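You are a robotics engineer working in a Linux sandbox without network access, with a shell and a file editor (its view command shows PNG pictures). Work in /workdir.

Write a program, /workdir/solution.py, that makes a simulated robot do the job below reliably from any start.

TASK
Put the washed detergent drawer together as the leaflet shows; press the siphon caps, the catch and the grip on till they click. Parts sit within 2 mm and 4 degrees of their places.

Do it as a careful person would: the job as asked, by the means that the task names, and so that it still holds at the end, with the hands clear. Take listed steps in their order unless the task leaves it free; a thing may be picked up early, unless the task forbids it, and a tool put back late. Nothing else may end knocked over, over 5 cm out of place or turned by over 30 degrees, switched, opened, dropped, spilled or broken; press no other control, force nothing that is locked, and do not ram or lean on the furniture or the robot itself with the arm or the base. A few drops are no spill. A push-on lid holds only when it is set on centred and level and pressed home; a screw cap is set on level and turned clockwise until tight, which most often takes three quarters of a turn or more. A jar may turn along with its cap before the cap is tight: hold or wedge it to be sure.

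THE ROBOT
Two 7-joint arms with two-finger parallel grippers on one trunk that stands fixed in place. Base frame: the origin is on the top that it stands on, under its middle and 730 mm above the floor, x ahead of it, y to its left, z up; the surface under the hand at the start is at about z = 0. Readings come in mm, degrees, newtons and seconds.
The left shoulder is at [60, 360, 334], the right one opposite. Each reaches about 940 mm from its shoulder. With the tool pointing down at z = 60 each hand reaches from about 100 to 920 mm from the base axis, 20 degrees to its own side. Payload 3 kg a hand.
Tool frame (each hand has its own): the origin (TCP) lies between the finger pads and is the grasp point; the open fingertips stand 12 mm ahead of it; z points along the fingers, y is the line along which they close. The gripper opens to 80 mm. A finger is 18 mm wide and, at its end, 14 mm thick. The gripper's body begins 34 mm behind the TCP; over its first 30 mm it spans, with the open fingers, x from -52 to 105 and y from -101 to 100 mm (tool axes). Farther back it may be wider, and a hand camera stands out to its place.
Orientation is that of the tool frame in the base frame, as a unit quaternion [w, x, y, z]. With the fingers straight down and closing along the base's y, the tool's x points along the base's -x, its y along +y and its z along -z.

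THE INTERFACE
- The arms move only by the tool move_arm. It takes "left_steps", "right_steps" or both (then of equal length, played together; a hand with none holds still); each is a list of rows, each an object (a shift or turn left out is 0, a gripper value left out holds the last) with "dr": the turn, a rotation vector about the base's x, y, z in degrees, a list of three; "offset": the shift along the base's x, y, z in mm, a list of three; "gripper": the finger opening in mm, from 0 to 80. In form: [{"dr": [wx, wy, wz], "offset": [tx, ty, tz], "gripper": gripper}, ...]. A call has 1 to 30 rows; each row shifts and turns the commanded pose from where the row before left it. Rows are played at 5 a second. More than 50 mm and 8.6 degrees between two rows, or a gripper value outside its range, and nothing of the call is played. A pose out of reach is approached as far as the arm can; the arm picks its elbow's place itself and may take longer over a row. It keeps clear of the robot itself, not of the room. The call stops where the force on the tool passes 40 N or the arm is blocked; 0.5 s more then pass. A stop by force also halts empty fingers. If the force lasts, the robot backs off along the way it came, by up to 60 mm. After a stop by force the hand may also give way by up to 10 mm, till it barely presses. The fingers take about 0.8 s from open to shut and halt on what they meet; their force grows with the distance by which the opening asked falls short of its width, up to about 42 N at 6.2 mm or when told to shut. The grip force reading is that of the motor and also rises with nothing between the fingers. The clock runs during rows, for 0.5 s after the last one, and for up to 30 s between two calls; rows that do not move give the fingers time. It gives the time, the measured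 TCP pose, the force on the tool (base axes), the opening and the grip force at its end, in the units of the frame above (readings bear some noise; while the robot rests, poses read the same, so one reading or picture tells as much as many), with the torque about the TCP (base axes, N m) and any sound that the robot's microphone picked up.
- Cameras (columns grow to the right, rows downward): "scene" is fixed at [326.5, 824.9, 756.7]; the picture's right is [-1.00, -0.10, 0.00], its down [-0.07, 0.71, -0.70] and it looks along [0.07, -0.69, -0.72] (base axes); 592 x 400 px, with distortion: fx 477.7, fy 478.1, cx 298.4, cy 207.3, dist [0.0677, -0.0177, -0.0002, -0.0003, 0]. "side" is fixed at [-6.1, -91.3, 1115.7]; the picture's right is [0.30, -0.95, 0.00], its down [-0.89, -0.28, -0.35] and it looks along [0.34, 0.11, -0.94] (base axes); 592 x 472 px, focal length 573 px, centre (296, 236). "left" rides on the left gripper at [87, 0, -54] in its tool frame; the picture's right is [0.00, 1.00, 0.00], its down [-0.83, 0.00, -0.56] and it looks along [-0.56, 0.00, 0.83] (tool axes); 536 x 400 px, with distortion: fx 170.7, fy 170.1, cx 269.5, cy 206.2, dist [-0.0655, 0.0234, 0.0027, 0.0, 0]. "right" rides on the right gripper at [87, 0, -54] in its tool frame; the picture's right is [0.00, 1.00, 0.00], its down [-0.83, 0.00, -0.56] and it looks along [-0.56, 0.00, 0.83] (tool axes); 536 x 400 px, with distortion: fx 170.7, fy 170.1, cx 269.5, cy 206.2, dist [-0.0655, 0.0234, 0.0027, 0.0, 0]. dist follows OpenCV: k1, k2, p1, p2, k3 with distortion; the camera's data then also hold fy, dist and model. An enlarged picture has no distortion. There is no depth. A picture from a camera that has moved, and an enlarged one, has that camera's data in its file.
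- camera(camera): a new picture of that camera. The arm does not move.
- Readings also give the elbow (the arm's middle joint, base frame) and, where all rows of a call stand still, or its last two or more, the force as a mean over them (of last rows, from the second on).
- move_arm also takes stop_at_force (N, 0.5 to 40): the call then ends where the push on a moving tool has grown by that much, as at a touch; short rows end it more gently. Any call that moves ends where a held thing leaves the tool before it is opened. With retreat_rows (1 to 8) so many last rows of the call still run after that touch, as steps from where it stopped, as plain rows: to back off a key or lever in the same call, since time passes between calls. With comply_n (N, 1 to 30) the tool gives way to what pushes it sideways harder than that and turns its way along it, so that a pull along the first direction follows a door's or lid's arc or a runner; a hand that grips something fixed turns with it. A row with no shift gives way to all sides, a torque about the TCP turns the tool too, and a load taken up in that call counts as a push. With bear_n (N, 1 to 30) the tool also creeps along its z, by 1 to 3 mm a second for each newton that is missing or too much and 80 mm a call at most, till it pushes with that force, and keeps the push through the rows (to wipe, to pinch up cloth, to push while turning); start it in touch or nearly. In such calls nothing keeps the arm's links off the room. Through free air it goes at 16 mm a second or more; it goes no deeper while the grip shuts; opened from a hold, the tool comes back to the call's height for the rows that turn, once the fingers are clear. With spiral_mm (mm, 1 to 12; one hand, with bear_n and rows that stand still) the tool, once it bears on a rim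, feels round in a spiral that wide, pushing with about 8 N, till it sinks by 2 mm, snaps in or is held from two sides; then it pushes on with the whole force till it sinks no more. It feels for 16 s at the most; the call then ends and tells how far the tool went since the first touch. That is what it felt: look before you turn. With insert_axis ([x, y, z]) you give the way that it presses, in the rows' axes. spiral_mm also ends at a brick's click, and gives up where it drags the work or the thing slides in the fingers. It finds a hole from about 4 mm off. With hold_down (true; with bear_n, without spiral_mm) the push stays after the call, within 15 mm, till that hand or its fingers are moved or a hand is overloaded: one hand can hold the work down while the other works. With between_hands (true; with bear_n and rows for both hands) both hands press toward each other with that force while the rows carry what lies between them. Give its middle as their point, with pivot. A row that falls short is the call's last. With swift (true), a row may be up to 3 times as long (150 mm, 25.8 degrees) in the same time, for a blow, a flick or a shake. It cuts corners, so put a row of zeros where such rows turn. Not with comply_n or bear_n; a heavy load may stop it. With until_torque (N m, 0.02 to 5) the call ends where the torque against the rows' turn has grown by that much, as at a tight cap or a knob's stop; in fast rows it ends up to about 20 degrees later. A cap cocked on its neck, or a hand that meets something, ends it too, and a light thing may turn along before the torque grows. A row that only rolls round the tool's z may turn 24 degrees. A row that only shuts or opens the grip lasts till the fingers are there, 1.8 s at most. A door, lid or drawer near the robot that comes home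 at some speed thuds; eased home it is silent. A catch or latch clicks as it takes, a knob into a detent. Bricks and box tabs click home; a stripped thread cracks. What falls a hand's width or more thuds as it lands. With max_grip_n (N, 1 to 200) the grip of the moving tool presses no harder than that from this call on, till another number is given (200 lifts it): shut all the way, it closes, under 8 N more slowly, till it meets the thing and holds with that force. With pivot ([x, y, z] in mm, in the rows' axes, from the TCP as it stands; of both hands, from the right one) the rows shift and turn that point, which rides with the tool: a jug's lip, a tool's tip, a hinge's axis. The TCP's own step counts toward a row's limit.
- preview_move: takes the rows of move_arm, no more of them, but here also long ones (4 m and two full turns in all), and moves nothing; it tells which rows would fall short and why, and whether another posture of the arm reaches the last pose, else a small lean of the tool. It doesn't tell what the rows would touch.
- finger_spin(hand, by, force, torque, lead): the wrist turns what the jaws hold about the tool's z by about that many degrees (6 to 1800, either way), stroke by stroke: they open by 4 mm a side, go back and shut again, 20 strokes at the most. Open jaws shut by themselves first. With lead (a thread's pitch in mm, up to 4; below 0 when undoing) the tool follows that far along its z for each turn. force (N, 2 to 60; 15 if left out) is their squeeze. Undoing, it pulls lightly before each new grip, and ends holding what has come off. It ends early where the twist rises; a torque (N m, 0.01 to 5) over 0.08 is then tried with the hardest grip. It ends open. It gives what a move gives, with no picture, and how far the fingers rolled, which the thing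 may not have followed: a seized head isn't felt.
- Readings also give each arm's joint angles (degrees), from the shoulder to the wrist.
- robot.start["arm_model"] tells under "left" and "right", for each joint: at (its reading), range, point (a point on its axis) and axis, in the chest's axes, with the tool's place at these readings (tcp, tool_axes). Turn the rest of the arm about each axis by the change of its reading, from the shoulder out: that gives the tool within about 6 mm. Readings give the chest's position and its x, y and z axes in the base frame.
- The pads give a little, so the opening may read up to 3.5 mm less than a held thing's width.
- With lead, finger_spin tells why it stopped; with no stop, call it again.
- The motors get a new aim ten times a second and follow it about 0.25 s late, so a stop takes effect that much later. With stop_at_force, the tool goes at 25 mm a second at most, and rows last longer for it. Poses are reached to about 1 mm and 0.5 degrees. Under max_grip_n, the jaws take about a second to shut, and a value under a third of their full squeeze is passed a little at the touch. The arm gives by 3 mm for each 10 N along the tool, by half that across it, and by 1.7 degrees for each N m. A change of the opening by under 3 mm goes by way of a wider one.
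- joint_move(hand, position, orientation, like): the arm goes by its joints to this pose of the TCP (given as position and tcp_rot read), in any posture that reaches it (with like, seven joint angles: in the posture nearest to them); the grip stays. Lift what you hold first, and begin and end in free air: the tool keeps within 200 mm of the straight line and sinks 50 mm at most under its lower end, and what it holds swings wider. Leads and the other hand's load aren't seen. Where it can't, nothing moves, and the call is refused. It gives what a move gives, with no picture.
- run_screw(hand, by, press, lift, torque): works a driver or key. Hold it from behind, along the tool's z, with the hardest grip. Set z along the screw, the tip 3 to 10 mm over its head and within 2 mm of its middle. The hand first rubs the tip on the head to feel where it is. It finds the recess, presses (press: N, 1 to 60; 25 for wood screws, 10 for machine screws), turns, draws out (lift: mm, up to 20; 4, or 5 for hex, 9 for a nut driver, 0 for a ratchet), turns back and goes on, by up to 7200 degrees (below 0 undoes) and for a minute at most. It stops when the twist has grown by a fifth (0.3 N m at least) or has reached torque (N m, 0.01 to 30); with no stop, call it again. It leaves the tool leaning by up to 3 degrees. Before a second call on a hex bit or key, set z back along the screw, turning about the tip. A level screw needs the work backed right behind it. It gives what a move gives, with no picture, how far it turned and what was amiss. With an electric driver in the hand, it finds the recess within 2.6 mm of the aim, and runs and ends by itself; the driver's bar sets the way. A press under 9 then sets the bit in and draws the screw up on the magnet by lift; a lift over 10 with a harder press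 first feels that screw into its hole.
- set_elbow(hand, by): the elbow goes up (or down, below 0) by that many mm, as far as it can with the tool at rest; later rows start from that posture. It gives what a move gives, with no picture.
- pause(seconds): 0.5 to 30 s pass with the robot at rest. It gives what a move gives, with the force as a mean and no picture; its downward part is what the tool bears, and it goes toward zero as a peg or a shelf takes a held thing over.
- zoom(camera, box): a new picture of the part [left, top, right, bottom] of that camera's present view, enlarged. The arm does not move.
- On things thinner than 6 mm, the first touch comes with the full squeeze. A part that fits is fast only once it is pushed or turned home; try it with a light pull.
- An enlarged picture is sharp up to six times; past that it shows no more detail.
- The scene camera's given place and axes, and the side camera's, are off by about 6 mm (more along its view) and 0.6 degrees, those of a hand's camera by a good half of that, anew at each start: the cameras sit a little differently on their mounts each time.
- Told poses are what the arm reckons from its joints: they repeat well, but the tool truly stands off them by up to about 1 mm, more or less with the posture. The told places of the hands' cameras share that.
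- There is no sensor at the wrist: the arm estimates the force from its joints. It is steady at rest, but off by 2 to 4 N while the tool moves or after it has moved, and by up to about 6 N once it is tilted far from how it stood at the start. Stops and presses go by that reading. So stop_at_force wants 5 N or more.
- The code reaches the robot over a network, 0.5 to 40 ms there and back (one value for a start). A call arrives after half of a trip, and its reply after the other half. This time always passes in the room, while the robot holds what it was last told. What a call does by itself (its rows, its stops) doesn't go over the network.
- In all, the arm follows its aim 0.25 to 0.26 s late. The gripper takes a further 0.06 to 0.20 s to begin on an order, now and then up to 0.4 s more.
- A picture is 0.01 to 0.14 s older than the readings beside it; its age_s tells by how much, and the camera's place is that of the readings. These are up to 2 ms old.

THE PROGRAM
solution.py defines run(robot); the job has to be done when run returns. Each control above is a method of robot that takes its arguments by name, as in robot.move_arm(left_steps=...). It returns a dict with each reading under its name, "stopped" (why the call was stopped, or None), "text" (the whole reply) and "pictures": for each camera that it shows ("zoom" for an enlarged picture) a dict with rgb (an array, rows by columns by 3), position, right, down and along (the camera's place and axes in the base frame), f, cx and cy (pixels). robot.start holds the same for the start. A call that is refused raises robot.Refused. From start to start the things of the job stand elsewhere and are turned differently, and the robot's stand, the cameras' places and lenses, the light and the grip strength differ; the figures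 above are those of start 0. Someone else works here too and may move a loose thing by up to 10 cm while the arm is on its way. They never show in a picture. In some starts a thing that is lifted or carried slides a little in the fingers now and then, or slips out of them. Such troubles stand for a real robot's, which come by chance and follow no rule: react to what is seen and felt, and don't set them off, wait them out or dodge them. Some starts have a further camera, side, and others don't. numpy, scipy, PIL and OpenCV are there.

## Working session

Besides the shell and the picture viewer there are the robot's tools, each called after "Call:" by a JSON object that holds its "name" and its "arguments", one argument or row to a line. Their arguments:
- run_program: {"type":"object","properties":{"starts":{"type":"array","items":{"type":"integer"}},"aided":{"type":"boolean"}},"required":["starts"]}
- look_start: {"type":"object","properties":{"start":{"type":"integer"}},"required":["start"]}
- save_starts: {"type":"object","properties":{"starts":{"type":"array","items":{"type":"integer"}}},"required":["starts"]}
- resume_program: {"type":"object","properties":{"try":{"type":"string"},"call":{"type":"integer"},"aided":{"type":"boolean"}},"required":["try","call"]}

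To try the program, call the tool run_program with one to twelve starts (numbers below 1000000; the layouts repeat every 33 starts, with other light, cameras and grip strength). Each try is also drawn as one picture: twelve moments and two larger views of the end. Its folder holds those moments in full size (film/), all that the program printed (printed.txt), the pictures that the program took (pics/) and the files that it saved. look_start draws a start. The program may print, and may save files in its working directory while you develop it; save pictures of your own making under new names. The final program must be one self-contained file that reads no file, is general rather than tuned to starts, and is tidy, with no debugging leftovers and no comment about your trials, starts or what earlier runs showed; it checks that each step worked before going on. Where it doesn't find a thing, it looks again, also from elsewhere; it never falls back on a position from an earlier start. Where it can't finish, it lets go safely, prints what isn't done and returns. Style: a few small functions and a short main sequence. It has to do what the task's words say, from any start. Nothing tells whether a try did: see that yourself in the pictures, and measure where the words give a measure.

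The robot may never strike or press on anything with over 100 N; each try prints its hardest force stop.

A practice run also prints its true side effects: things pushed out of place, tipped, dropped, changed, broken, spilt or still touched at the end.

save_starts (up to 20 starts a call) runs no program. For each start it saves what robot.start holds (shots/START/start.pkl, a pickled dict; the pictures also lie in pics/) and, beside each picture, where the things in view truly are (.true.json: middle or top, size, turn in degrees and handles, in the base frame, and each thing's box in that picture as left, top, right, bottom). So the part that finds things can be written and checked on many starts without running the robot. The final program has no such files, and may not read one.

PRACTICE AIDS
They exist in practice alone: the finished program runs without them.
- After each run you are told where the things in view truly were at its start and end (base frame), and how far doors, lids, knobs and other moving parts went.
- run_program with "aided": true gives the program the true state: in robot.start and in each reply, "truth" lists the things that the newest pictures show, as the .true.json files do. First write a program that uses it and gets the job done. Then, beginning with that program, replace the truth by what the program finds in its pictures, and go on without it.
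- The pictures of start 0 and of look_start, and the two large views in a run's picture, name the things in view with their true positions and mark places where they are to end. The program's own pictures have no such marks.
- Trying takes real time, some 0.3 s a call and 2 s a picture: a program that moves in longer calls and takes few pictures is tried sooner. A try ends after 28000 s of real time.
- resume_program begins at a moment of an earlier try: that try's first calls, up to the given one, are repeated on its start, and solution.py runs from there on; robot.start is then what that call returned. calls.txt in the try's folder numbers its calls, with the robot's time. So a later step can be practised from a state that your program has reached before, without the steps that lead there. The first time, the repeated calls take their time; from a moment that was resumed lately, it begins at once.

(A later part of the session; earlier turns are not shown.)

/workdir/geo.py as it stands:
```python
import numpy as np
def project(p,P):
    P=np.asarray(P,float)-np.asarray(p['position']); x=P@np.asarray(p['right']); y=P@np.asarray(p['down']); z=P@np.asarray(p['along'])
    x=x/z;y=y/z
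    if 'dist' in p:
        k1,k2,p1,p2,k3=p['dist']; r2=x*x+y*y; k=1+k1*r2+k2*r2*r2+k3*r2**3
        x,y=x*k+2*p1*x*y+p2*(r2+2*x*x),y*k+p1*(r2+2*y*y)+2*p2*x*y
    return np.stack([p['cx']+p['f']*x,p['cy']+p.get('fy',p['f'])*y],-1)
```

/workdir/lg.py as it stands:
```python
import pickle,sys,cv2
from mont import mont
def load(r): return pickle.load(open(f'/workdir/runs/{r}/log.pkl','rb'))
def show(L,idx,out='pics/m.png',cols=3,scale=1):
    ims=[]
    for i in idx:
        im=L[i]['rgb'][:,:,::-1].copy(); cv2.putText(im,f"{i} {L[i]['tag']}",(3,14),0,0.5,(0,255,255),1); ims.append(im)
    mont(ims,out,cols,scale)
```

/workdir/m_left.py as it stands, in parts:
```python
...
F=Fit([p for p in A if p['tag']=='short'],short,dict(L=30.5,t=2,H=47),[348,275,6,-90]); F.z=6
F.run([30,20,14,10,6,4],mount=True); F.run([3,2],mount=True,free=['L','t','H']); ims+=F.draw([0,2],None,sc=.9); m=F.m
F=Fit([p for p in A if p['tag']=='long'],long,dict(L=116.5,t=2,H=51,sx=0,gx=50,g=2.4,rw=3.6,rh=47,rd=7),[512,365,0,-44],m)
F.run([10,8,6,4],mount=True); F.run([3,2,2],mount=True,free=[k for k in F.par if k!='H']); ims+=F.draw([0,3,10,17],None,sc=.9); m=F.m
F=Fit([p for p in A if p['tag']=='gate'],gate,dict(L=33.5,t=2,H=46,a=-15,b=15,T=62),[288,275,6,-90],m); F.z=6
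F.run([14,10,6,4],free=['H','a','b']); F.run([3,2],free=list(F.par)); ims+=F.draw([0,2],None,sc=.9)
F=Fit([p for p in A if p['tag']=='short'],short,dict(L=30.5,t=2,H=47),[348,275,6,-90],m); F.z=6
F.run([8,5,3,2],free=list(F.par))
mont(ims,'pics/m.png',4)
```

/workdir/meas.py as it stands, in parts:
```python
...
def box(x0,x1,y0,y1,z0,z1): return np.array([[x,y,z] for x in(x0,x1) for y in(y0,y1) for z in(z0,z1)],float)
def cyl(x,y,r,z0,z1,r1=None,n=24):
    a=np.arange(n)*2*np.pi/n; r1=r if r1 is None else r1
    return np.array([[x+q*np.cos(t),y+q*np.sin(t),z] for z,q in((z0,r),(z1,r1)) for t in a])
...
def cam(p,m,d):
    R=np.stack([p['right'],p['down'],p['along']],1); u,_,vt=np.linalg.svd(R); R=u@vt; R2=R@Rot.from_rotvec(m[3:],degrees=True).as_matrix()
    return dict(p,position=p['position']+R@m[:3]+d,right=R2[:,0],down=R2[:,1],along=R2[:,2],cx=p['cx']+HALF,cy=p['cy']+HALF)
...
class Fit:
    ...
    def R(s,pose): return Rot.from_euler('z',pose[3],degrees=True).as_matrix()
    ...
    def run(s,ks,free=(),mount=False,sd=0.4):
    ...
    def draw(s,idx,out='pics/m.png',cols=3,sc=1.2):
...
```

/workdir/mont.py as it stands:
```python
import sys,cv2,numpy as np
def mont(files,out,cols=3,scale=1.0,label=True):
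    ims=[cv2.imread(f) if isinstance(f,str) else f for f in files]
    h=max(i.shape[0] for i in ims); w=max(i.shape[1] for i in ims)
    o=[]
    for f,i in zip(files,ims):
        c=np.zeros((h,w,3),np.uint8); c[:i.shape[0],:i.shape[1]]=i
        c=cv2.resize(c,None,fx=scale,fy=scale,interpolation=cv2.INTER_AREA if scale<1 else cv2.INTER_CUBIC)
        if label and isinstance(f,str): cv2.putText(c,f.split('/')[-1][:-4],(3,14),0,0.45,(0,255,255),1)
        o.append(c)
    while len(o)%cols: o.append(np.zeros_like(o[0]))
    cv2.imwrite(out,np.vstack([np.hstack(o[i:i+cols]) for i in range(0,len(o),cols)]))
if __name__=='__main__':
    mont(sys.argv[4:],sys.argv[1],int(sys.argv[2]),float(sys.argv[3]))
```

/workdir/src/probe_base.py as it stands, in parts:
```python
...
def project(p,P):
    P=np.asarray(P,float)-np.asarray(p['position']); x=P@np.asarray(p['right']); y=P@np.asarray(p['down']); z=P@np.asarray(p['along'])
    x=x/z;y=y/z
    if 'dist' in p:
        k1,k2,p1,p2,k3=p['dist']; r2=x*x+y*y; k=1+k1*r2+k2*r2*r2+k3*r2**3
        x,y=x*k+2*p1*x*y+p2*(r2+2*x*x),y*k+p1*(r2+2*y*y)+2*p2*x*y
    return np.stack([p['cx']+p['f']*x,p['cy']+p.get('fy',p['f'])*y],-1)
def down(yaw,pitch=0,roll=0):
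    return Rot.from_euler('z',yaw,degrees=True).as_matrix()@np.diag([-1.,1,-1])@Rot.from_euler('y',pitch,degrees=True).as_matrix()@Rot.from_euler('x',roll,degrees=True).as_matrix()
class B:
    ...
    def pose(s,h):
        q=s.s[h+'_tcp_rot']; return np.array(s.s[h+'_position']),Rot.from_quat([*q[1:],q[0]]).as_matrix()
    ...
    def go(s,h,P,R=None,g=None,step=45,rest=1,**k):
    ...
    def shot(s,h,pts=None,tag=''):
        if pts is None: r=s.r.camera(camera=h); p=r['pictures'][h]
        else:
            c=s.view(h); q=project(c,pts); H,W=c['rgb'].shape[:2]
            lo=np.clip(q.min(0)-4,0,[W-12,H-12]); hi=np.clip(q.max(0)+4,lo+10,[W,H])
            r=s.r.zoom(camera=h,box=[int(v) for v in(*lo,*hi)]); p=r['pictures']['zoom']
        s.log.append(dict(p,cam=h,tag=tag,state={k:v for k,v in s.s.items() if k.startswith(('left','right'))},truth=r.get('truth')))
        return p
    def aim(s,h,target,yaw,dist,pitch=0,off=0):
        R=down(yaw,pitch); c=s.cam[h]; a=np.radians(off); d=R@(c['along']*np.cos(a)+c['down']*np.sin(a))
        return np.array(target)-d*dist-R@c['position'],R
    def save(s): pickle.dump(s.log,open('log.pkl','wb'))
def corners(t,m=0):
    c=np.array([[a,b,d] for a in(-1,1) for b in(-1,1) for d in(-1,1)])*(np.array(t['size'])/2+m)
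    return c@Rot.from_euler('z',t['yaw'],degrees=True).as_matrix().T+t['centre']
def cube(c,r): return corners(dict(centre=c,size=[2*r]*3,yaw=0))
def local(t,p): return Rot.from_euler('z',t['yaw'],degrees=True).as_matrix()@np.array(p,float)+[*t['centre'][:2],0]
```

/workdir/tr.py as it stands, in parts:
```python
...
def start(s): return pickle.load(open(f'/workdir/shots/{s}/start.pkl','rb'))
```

View /workdir/pics/m.png

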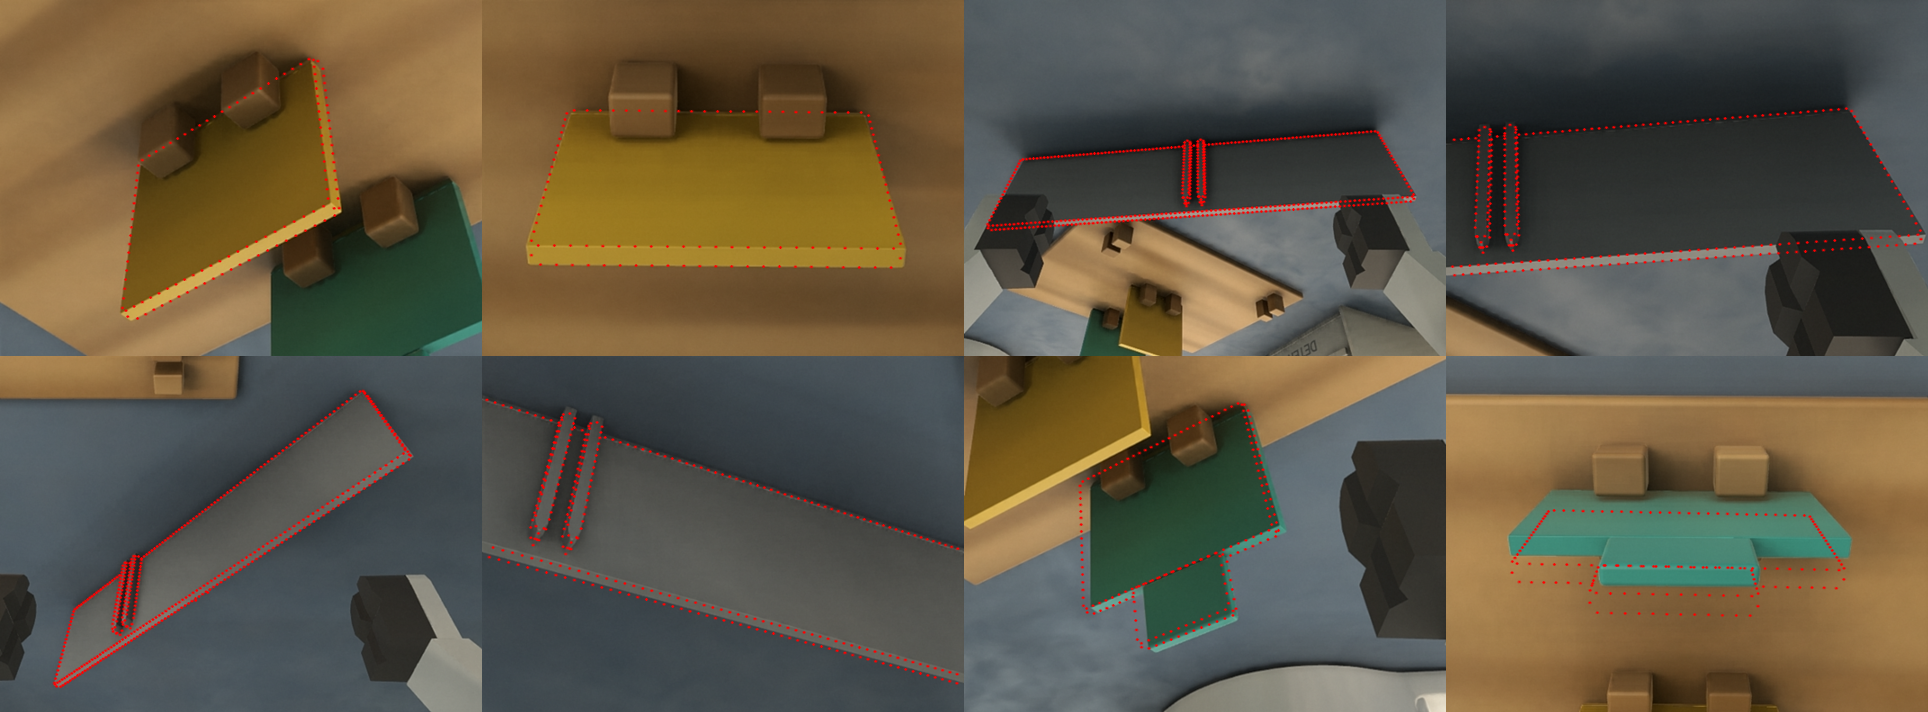

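```bash
cd /workdir; python3 - <<'E'
s=open('m_left.py').read()
s=s.replace("if k!='H'])","if k not in 'HL'])").replace("F.run([14,10,6,4],free=['H','a','b'])","F.pose[0]=287; F.run([14,10,10,6,4],free=['H','a','b'])").replace("ims+=F.draw([0,2],None,sc=.9); m=F.m","m=F.m").replace("ims+=F.draw([0,3,10,17],None,sc=.9);","")
s=s.replace("mont(ims,'pics/m.png',4)","""
def rack(x0,x1,W,bx,by,b,bh,lx,ly):
    S=[box(x0,x1,-W,W,0,6)]
    for cx,yy in((0,by),(-60,by),(lx,ly)):
        for s in(-1,1):
            for t in(-1,1): S.append(box(cx+s*bx-b,cx+s*bx+b,t*yy-6,t*yy+6,6,bh))
    return S
F=Fit([p for p in A if p['tag'] in('rack','gate','short')],rack,dict(x0=-85,x1=85,W=110,bx=7,by=15,b=4.5,bh=18,lx=60,ly=90),[347,274.7,0,0],m)
F.run([8,8,6,5,3,2],free=list(F.par)); ims+=F.draw([7,8],None,sc=.9)
mont(ims,'pics/m2.png',4)""")
open('m_left.py','w').write(s)
E
python3 m_left.py | tail -5
cat > m_right.py <<'E'
from meas import *; from lg import load
np.set_printoptions(suppress=True)
A=load('005_start12'); ims=[]
V=lambda t:[p for p in A if p['tag']==t]
def catch(a,b,h0,h1,h2): return [box(-a,a,-b,b,0,h0),np.array([[x,y,z] for y in(-b,b) for x,z in((-a,h0),(a,h0),(-a,h1),(a,h2))])]
def cap(r,R,h,H): return [cyl(0,0,r,0,h),cyl(0,0,R,h,H)]
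def cover(L,W,t,a,b,H,hx,hy,hr): return [box(-L,L,-W,W,0,t),box(-a,a,-b,b,t,H),cyl(hx,hy,hr,t,t+.05),cyl(-hx,hy,hr,t,t+.05)]
def grip(L,x0,x1,x2,h,H): return [box(x0,x2,-L,L,h,H),box(x1,x2,-L,L,0,h)]
def panel(L,x0,x1,x2,x3,H,hb,wi,wc,px,py,pr,ph): return [box(x0,x1,-L,L,0,H),box(x1,x3,-L,L,hb,H)]+[S for s in(-1,1) for S in(box(x1,x3,s*wc,s*L,0,hb),box(x2,x3,s*wi,s*wc,0,hb),cyl(px,s*py,pr,H,ph))]
F=Fit(V('cap'),cap,dict(r=9,R=12,h=36,H=40),[357,-151,0,0],step=1)
F.run([30,20,14,10,6,4],mount=True,free=['r']); F.run([3,2],mount=True,free=['r','h']); ims+=F.draw([0],None,sc=.9); m=F.m
F=Fit(V('cover')[:4],cover,dict(L=116.6,W=30.6,t=3,a=20,b=4,H=22,hx=60,hy=0,hr=19),[336,-331,0,-88],m)
F.run([8,6,6,4],mount=True,free=['a','b','hx','hy','hr']); F.run([3,2,2],mount=True,free=['W','t','a','b','hx','hy','hr']); ims+=F.draw([0,1],None,sc=.9); print(m,F.m)
F=Fit(V('catch'),catch,dict(a=11,b=13,h0=14,h1=30,h2=17),[477,-309,0,90],m,step=1)
F.run([14,10,6,4],free=['h0','h1','h2']); F.run([3,2],free=list(F.par)); ims+=F.draw([1,3],None,sc=.9)
F=Fit(V('grip')[2:],grip,dict(L=55,x0=-18.5,x1=-3,x2=18.5,h=10,H=16),[434,-194,0,-14],m,step=1.5)
F.run([10,6,4],free=['x1','h']); F.run([3,2],free=['L','x1','x2','h']); ims+=F.draw([1,2],None,sc=.9)
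F=Fit(V('panel')[3:],panel,dict(L=84,x0=-11,x1=3,x2=7,x3=11,H=75,hb=55,wi=72,wc=78.5,px=0,py=35,pr=3,ph=81),[584,-281,0,153],m,step=1.5)
F.run([8,6,4],free=['x1','hb','wi','px','py']); F.run([3,2,2],free=[k for k in F.par if k!='x0']); ims+=F.draw([0,1,4,9,11],None,sc=.9)
mont(ims,'pics/m.png',4)
cv2.imwrite('pics/m.png',np.vstack([cv2.imread('pics/m.png'),cv2.imread('pics/m2.png')]))
E
python3 m_right.py
```

```text
med 0.25 pose [510.7  365.17  -0.   -43.76] m [ 1.38 -2.87 -2.52  0.08  0.09 -0.01] d [0.27 0.46 0.39] {'t': 1.94, 'sx': 0.52, 'gx': 50.42, 'g': 2.5, 'rw': 3.58, 'rh': 46.66, 'rd': 6.75}
med 0.76 pose [286.4  274.78   5.91 -89.99] m [ 1.38 -2.87 -2.52  0.08  0.09 -0.01] d [0.38 0.39 0.32] {'H': 43.48, 'a': -13.75, 'b': 13.89}
med 0.58 pose [286.41 274.64   6.   -90.09] m [ 1.38 -2.87 -2.52  0.08  0.09 -0.01] d [0.33 0.18 0.15] {'L': 33.25, 't': 1.88, 'H': 43.17, 'a': -13.44, 'b': 13.69, 'T': 61.32}
med 0.37 pose [346.82 274.78   6.02 -90.08] m [ 1.38 -2.87 -2.52  0.08  0.09 -0.01] d [0.34 0.1  0.13] {'L': 30.04, 't': 1.96, 'H': 45.96}
med 0.4 pose [346.62 274.68  -0.34  -0.  ] m [ 1.38 -2.87 -2.52  0.08  0.09 -0.01] d [0.68 0.53 0.45] {'x0': -81.95, 'x1': 81.59, 'W': 109.65, 'bx': 7.32, 'by': 14.02, 'b': 4.51, 'bh': 19.81, 'lx': 60.37, 'ly': 85.4}
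med 0.4 pose [ 355.83 -150.23   -0.02  -11.99] m [-3.04  2.49 -2.68 -0.31 -0.18  0.04] d [0.24 0.19 0.28] {'r': 9.44}
med 0.33 pose [ 355.84 -150.21   -0.02  -12.84] m [-2.98  3.41 -2.34 -0.12 -0.2   0.02] d [0.22 0.18 0.26] {'r': 9.41, 'h': 36.3}
med 0.26 pose [ 335.88 -330.02   -0.01  -88.15] m [-2.91  2.48 -1.36 -0.17 -0.13 -0.01] d [0.02 0.05 0.06] {'a': 21.64, 'b': 3.62, 'hx': 60.17, 'hy': -0.0, 'hr': 19.17}
med 0.14 pose [ 335.93 -330.02   -0.01  -88.15] m [-2.94  2.55 -0.85 -0.11 -0.12 -0.  ] d [0.01 0.06 0.04] {'W': 30.46, 't': 2.88, 'a': 21.65, 'b': 3.6, 'hx': 60.0, 'hy': -0.02, 'hr': 19.14}
[-2.98158288  3.40750833 -2.33551203 -0.12067572 -0.20049855  0.01895149] [-2.94120615  2.54601223 -0.84688679 -0.10993103 -0.11570767 -0.00001171]
med 0.43 pose [ 476.72 -308.84    0.22   90.25] m [-2.98  3.41 -2.34 -0.12 -0.2   0.02] d [0.34 0.19 0.36] {'h0': 12.33, 'h1': 29.44, 'h2': 15.75}
med 0.34 pose [ 476.71 -308.82    0.21   90.26] m [-2.98  3.41 -2.34 -0.12 -0.2   0.02] d [0.26 0.15 0.28] {'a': 11.02, 'b': 12.91, 'h0': 12.37, 'h1': 29.5, 'h2': 15.84}
med 0.7 pose [ 432.84 -192.67   -0.38  -14.17] m [-2.98  3.41 -2.34 -0.12 -0.2   0.02] d [0.48 0.31 0.93] {'x1': -3.32, 'h': 11.48}
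med 0.39 pose [ 433.15 -192.49   -0.21  -14.08] m [-2.98  3.41 -2.34 -0.12 -0.2   0.02] d [0.41 0.27 0.61] {'L': 54.77, 'x1': -3.66, 'x2': 17.59, 'h': 10.69}
med 0.71 pose [ 582.84 -280.55   -0.62  152.72] m [-2.98  3.41 -2.34 -0.12 -0.2   0.02] d [0.32 0.57 0.96] {'x1': 1.4, 'hb': 56.11, 'wi': 72.47, 'px': -1.05, 'py': 35.16}
med 0.36 pose [ 582.95 -280.46    0.28  152.66] m [-2.98  3.41 -2.34 -0.12 -0.2   0.02] d [0.52 0.54 0.45] {'L': 84.02, 'x1': 1.46, 'x2': 7.5, 'x3': 11.42, 'H': 72.61, 'hb': 54.13, 'wi': 72.46, 'wc': 78.41, 'px': -0.82, 'py': 35.27, 'pr': 2.99, 'ph': 79.6}
```

View /workdir/pics/m.png

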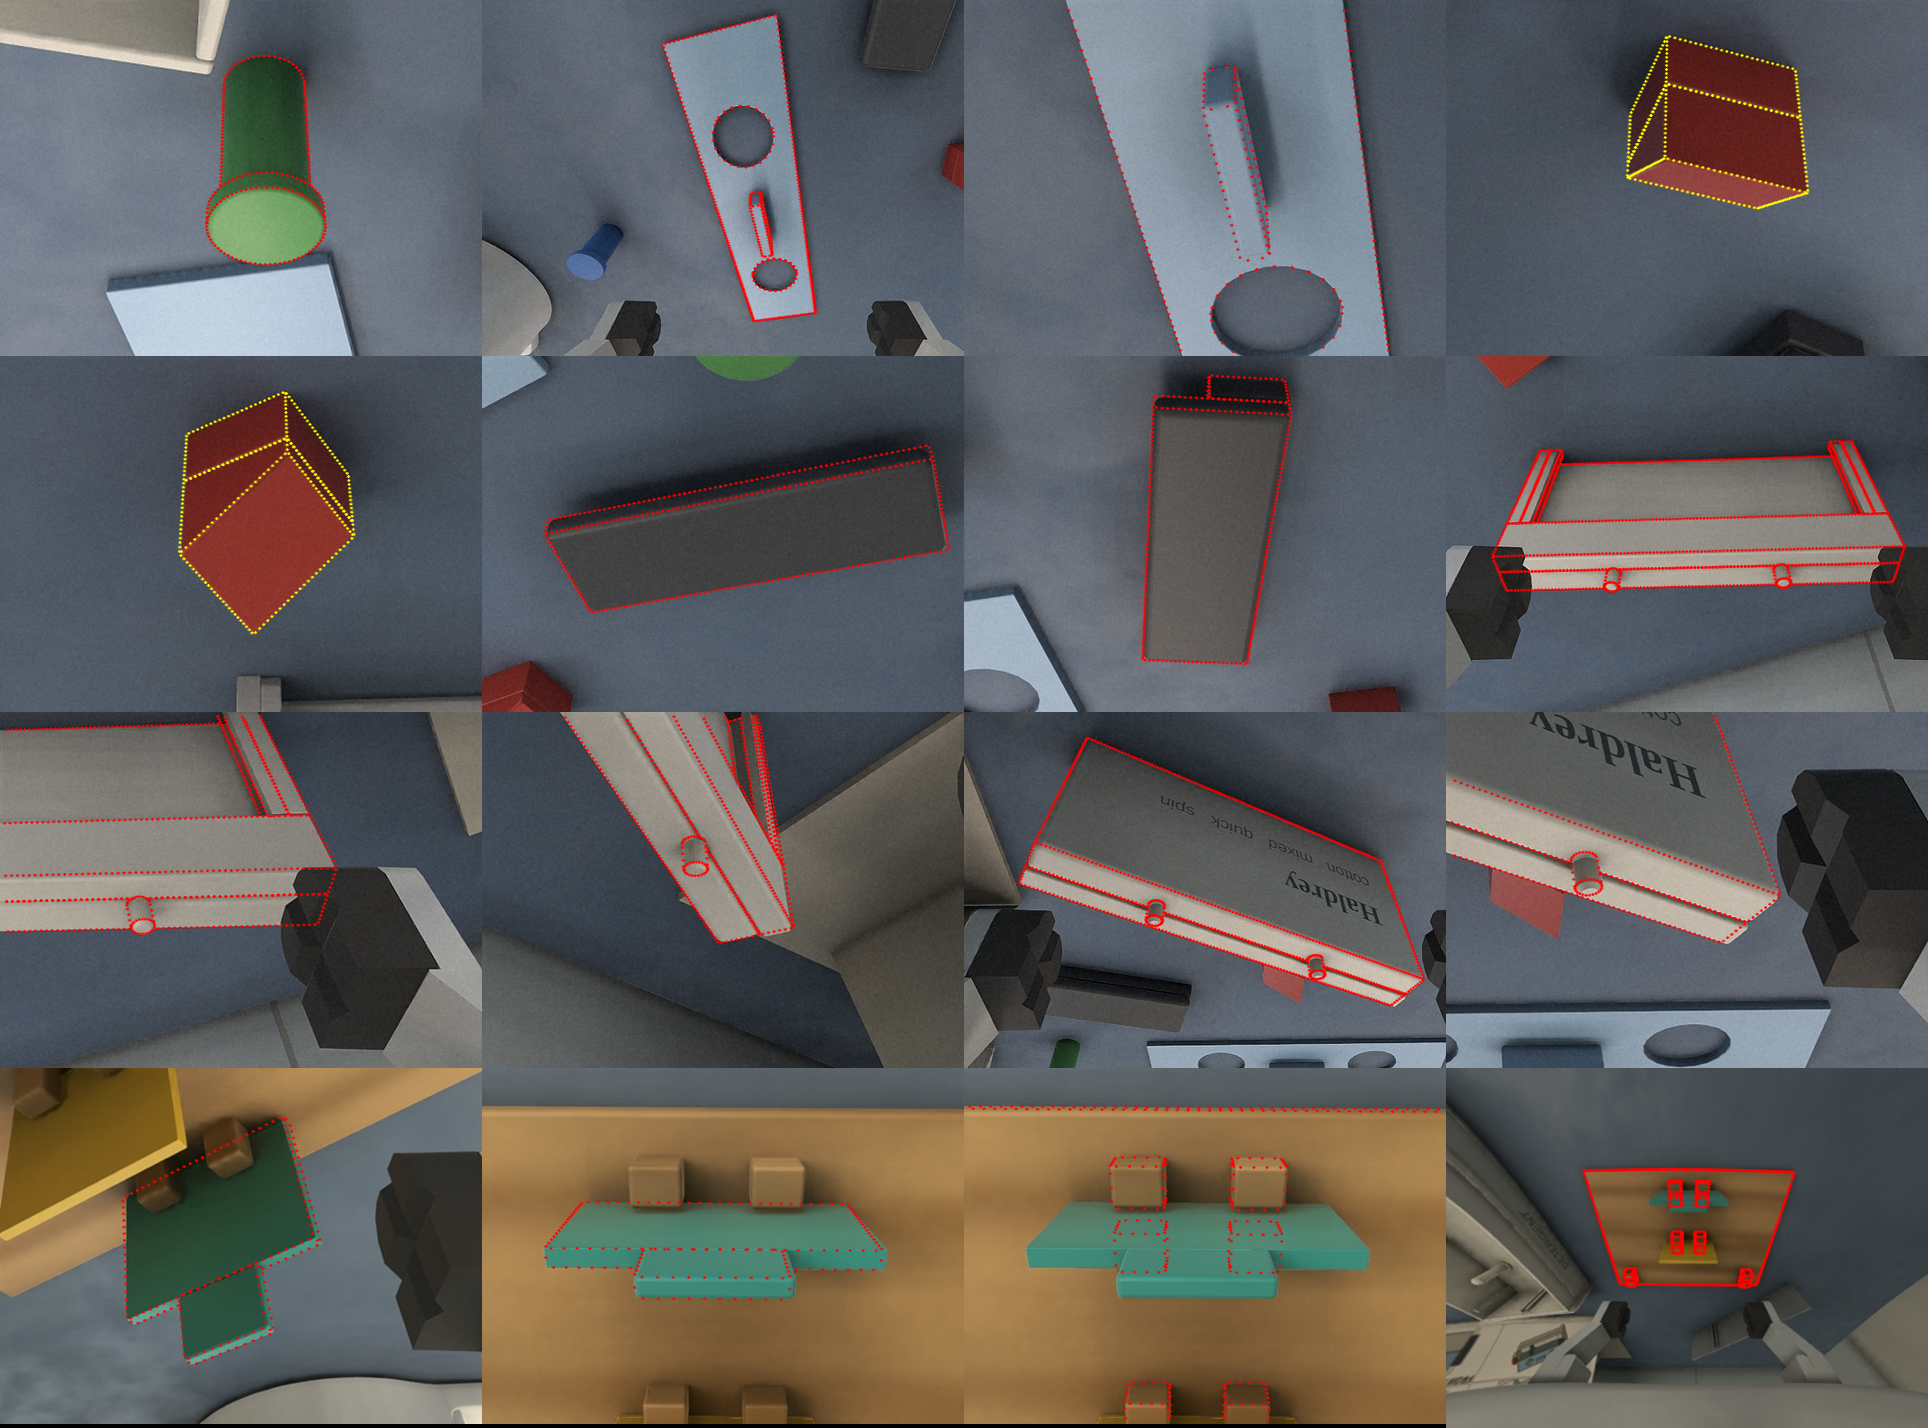

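```bash
cd /workdir
cat > m_under.py <<'E'
from meas import *; from lg import load
np.set_printoptions(suppress=True)
A=load('005_start12'); ims=[]
def intool(p,h='right',M=np.eye(3),o=np.zeros(3)):
    q=p['state'][h+'_tcp_rot']; R=Rot.from_quat([*q[1:],q[0]]).as_matrix()@M; P=np.array(p['state'][h+'_position'])
    return dict(p,position=R.T@(p['position']-P)+o,**{k:R.T@p[k] for k in('right','down','along')})
def ortho(c,F,z,xr,yr,res,step=5,gam=1):
    u,v=np.meshgrid(np.arange(*xr,res),np.arange(*yr,res)); P=np.stack([u,v,u*0+z],-1)@F.R(F.pose).T+F.pose[:3]
    q=project(c,P).astype(np.float32); im=cv2.remap(c['rgb'][:,:,::-1].copy(),q[...,0],q[...,1],cv2.INTER_CUBIC); im=(im.astype(float)*gam).clip(0,255).astype(np.uint8)
    for x in range(xr[0],xr[1],step):
        for y in range(yr[0],yr[1],step): cv2.circle(im,(round((x-xr[0])/res),round((y-yr[0])/res)),2 if x==0 else 1,(0,0,255),-1)
    return im
if __name__=='__main__':
    M=np.diag([-1.,1,-1])
    def grip(L,x0,x1,x2,h,H,hx,hy,hr): return [box(x0,x2,-L,L,h,H),box(x1,x2,-L,L,0,h),cyl(hx,hy,hr,-.05,0),cyl(hx,-hy,hr,-.05,0)]
    def panel(L,x0,x1,x2,x3,H,hb,wi,wc): return [box(x0,x1,-L,L,0,H),box(x1,x3,-L,L,hb,H)]+[S for s in(-1,1) for S in(box(x1,x3,s*wc,s*L,0,hb),box(x2,x3,s*wi,s*wc,0,hb))]
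    def seed(F,i,P,px):
        for _ in range(5):
            f=lambda d:project(F.v[i],F.R(F.pose)@P+F.pose[:3]+d); J=np.stack([f(e)-f(0) for e in np.eye(3)[:2]],1); F.pose[:2]+=np.linalg.solve(J,np.array(px)-f(0))
    F=Fit([intool(A[i],M=M,o=[0,0,14]) for i in(43,45,46)],grip,dict(L=55,x0=-18.5,x1=-3.5,x2=18.5,h=10.5,H=16,hx=7.5,hy=35,hr=3.4),[0,0,0,-90],step=1)
    seed(F,0,np.array([7.5,0,0]),[(1012.5-806)/.68,(794-642)/.68]); F.run([6,4,3],mount=True); F.run([3,2,2],mount=True,free='x0 x1 hx hy hr'.split()); ims+=F.draw([2],None,sc=1)
    ims.append(ortho(cam(F.v[0],F.m,F.d[0]),F,0,(-20,25),(20,60),.1,gam=3))
    F=Fit([intool(A[i],M=M,o=[0,0,66]) for i in(48,50,51)],panel,dict(L=84,x0=-11,x1=1,x2=5,x3=11,H=73,hb=54.4,wi=72.4,wc=78.5),[0,0,0,-90],step=1)
    sg=1 if project(F.v[0],F.R(F.pose)@[0,84,0])[1]>project(F.v[0],[0,0,0.])[1] else -1
    seed(F,2,np.array([11,sg*84,0]),[243/.68,(1553-1284)/.68]); F.run([8,6,4,3,2],mount=True); ims+=F.draw([2],None,sc=1)
    ims.append(ortho(cam(F.v[2],F.m,F.d[0]),F,0,(-15,15),(65,90) if sg>0 else (-90,-65),.06,gam=1.3))
    mont(ims,'pics/m.png',4,.8)
E
python3 m_under.py
```

```text
med 0.5 pose [ -5.73  16.16   0.   -90.4 ] m [-0.03  0.05 -0.11  0.17  0.3   0.09] d [0. 0. 0.] {}
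med 0.29 pose [ -6.25  13.7   -0.   -90.41] m [ 0.28 -0.44  0.89  0.15  0.13  0.02] d [0.   0.   0.02] {'x0': -18.26, 'x1': -2.89, 'hx': 7.61, 'hy': 35.09, 'hr': 3.46}
med 0.43 pose [ -9.73  35.81  -0.   -90.26] m [ 0.21 -0.32  0.65  0.02  0.19  0.08] d [0.   0.   0.01] {}
```

View /workdir/pics/m.png

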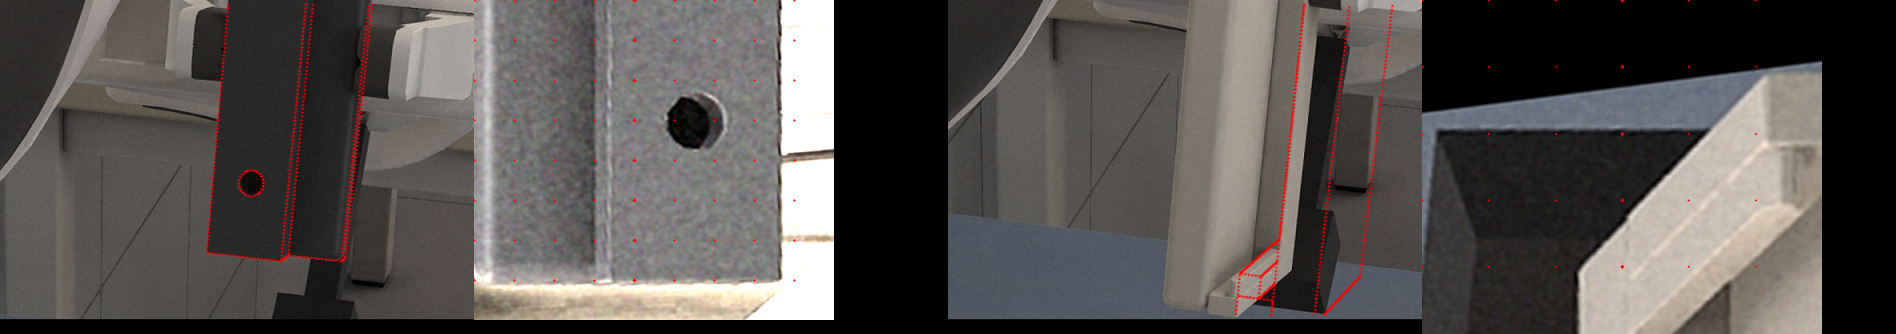

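```bash
cd /workdir; sed -i 's/wc=78.5),\[0,0,0,-90\]/wc=78.5),[0,0,0,90]/; s/mont(ims,.pics\/m.png.,4,.8)/mont(ims[2:],"pics\/m2.png",2,1)/' m_under.py; python3 m_under.py | tail -1
cat > src/p4.py <<'E'
def run(robot):
    b=B(robot); T={}
    for t in robot.start['truth']: T.setdefault(t['name'],t)
    body=T['detergent drawer body']
    b.go('left',b.pose('left')[0]+[0,0,80]); b.go('right',b.pose('right')[0]+[0,0,60])
    b.go('left',[400,500,400]); 
    for h,sg in(('right',1),('left',-1)):
        for yaw,g in ((-60,80),(30,50),(120,20),(170,5)):
            P,R=b.aim(h,local(body,[0,0,30]),yaw*sg,210,0,-8); b.go(h,P,R,g=g)
            b.shot(h,corners(body),'body')
            P,R=b.pose(h)
            b.shot(h,np.array([P+R@[x,y,z] for x in(-12,12) for y in(-g/2-22,g/2+22) for z in(-30,15)]),'fing')
            if g==80:
                for s in(-1,1): b.shot(h,cube(P+R@[0,s*48,0],15),'fing')
            b.shot(h,None,'wide')
        b.go(h,[400,-500*sg,400],down(0))
    b.go('right',[420,-110,330],down(90,-90),g=30); P,R=b.pose('right')
    for yaw in(0,-90):
        Pl,Rl=b.aim('left',P+[0,20,0],yaw,230,0,0); b.go('left',Pl,Rl,g=80)
        b.shot('left',cube(P,28),'other'); b.shot('left',cube(P-R[:,2]*70,100),'other')
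    b.shot('side',cube(P,35),'other'); b.shot('side',cube(P-R[:,2]*100,120),'other')
    b.save()
E
cat src/probe_base.py src/p4.py > solution.py
```

```text
med 0.63 pose [-6.21 12.78 -0.01 89.67] m [ 0.92 -1.39  2.86  0.25  0.07 -0.05] d [0.   0.   0.06] {}
```

Call:
{"name": "run_program", "arguments": {
  "starts": [9],
  "aided": true
}}

```text
start 9: the program ran to its end; ended at 51 s after 50 calls; force stops 0; side effects: none; picture: runs/007_start9/film.png
truly, at the start (base frame, mm): detergent drawer body middle [292.0, -27.0, 28.0], turned -5.0 degrees; long divider middle [225.0, 259.0, 26.0], turned 90.0 degrees; short divider middle [348.0, 325.0, 29.0], turned -90.0 degrees; liquid gate middle [288.0, 325.0, 37.0], turned -90.0 degrees; filling cover middle [335.0, -324.0, 11.0], turned -90.0 degrees; front panel middle [563.0, -237.0, 41.0], turned -41.0 degrees; siphon cap middle [444.0, -361.0, 20.0], turned 30.0 degrees; siphon cap middle [184.0, -443.0, 20.0], turned 173.0 degrees; pull grip middle [424.0, -243.0, 8.0], turned 3.0 degrees; release catch middle [138.0, -204.0, 15.0], turned -64.0 degrees; leaflet middle [625.0, 93.0, 133.0], turned -91.0 degrees
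truly, at the end (base frame, mm): detergent drawer body middle [292.0, -27.0, 28.0], turned -5.0 degrees; long divider middle [225.0, 259.0, 26.0], turned 90.0 degrees; short divider middle [348.0, 325.0, 29.0], turned -90.0 degrees; liquid gate middle [288.0, 325.0, 37.0], turned -90.0 degrees; filling cover middle [335.0, -324.0, 11.0], turned -90.0 degrees; front panel middle [563.0, -237.0, 41.0], turned -41.0 degrees; siphon cap middle [444.0, -361.0, 20.0], turned 30.0 degrees; siphon cap middle [184.0, -443.0, 20.0], turned 173.0 degrees; pull grip middle [424.0, -243.0, 8.0], turned 3.0 degrees; release catch middle [138.0, -204.0, 15.0], turned -64.0 degrees; leaflet middle [625.0, 93.0, 133.0], turned -91.0 degrees
```

```bash
cd /workdir; python3 -c "
from lg import *; import numpy as np
L=load('007_start9'); print([(i,p['tag']) for i,p in enumerate(L)])
show(L,[1,2,9,28,30,32],cols=4,scale=0.8)
a=cv2.imread('pics/m.png'); b=cv2.imread('pics/m2.png'); h,w=a.shape[0]//2,a.shape[1]//2; b=cv2.resize(b,None,fx=w/b.shape[1],fy=w/b.shape[1]); a[h:h+b.shape[0],w:w+b.shape[1]]=b; cv2.imwrite('pics/m.png',a)
"
```

```text
[(0, 'body'), (1, 'fing'), (2, 'fing'), (3, 'fing'), (4, 'wide'), (5, 'body'), (6, 'fing'), (7, 'wide'), (8, 'body'), (9, 'fing'), (10, 'wide'), (11, 'body'), (12, 'fing'), (13, 'wide'), (14, 'body'), (15, 'fing'), (16, 'fing'), (17, 'fing'), (18, 'wide'), (19, 'body'), (20, 'fing'), (21, 'wide'), (22, 'body'), (23, 'fing'), (24, 'wide'), (25, 'body'), (26, 'fing'), (27, 'wide'), (28, 'other'), (29, 'other'), (30, 'other'), (31, 'other'), (32, 'other'), (33, 'other')]
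```

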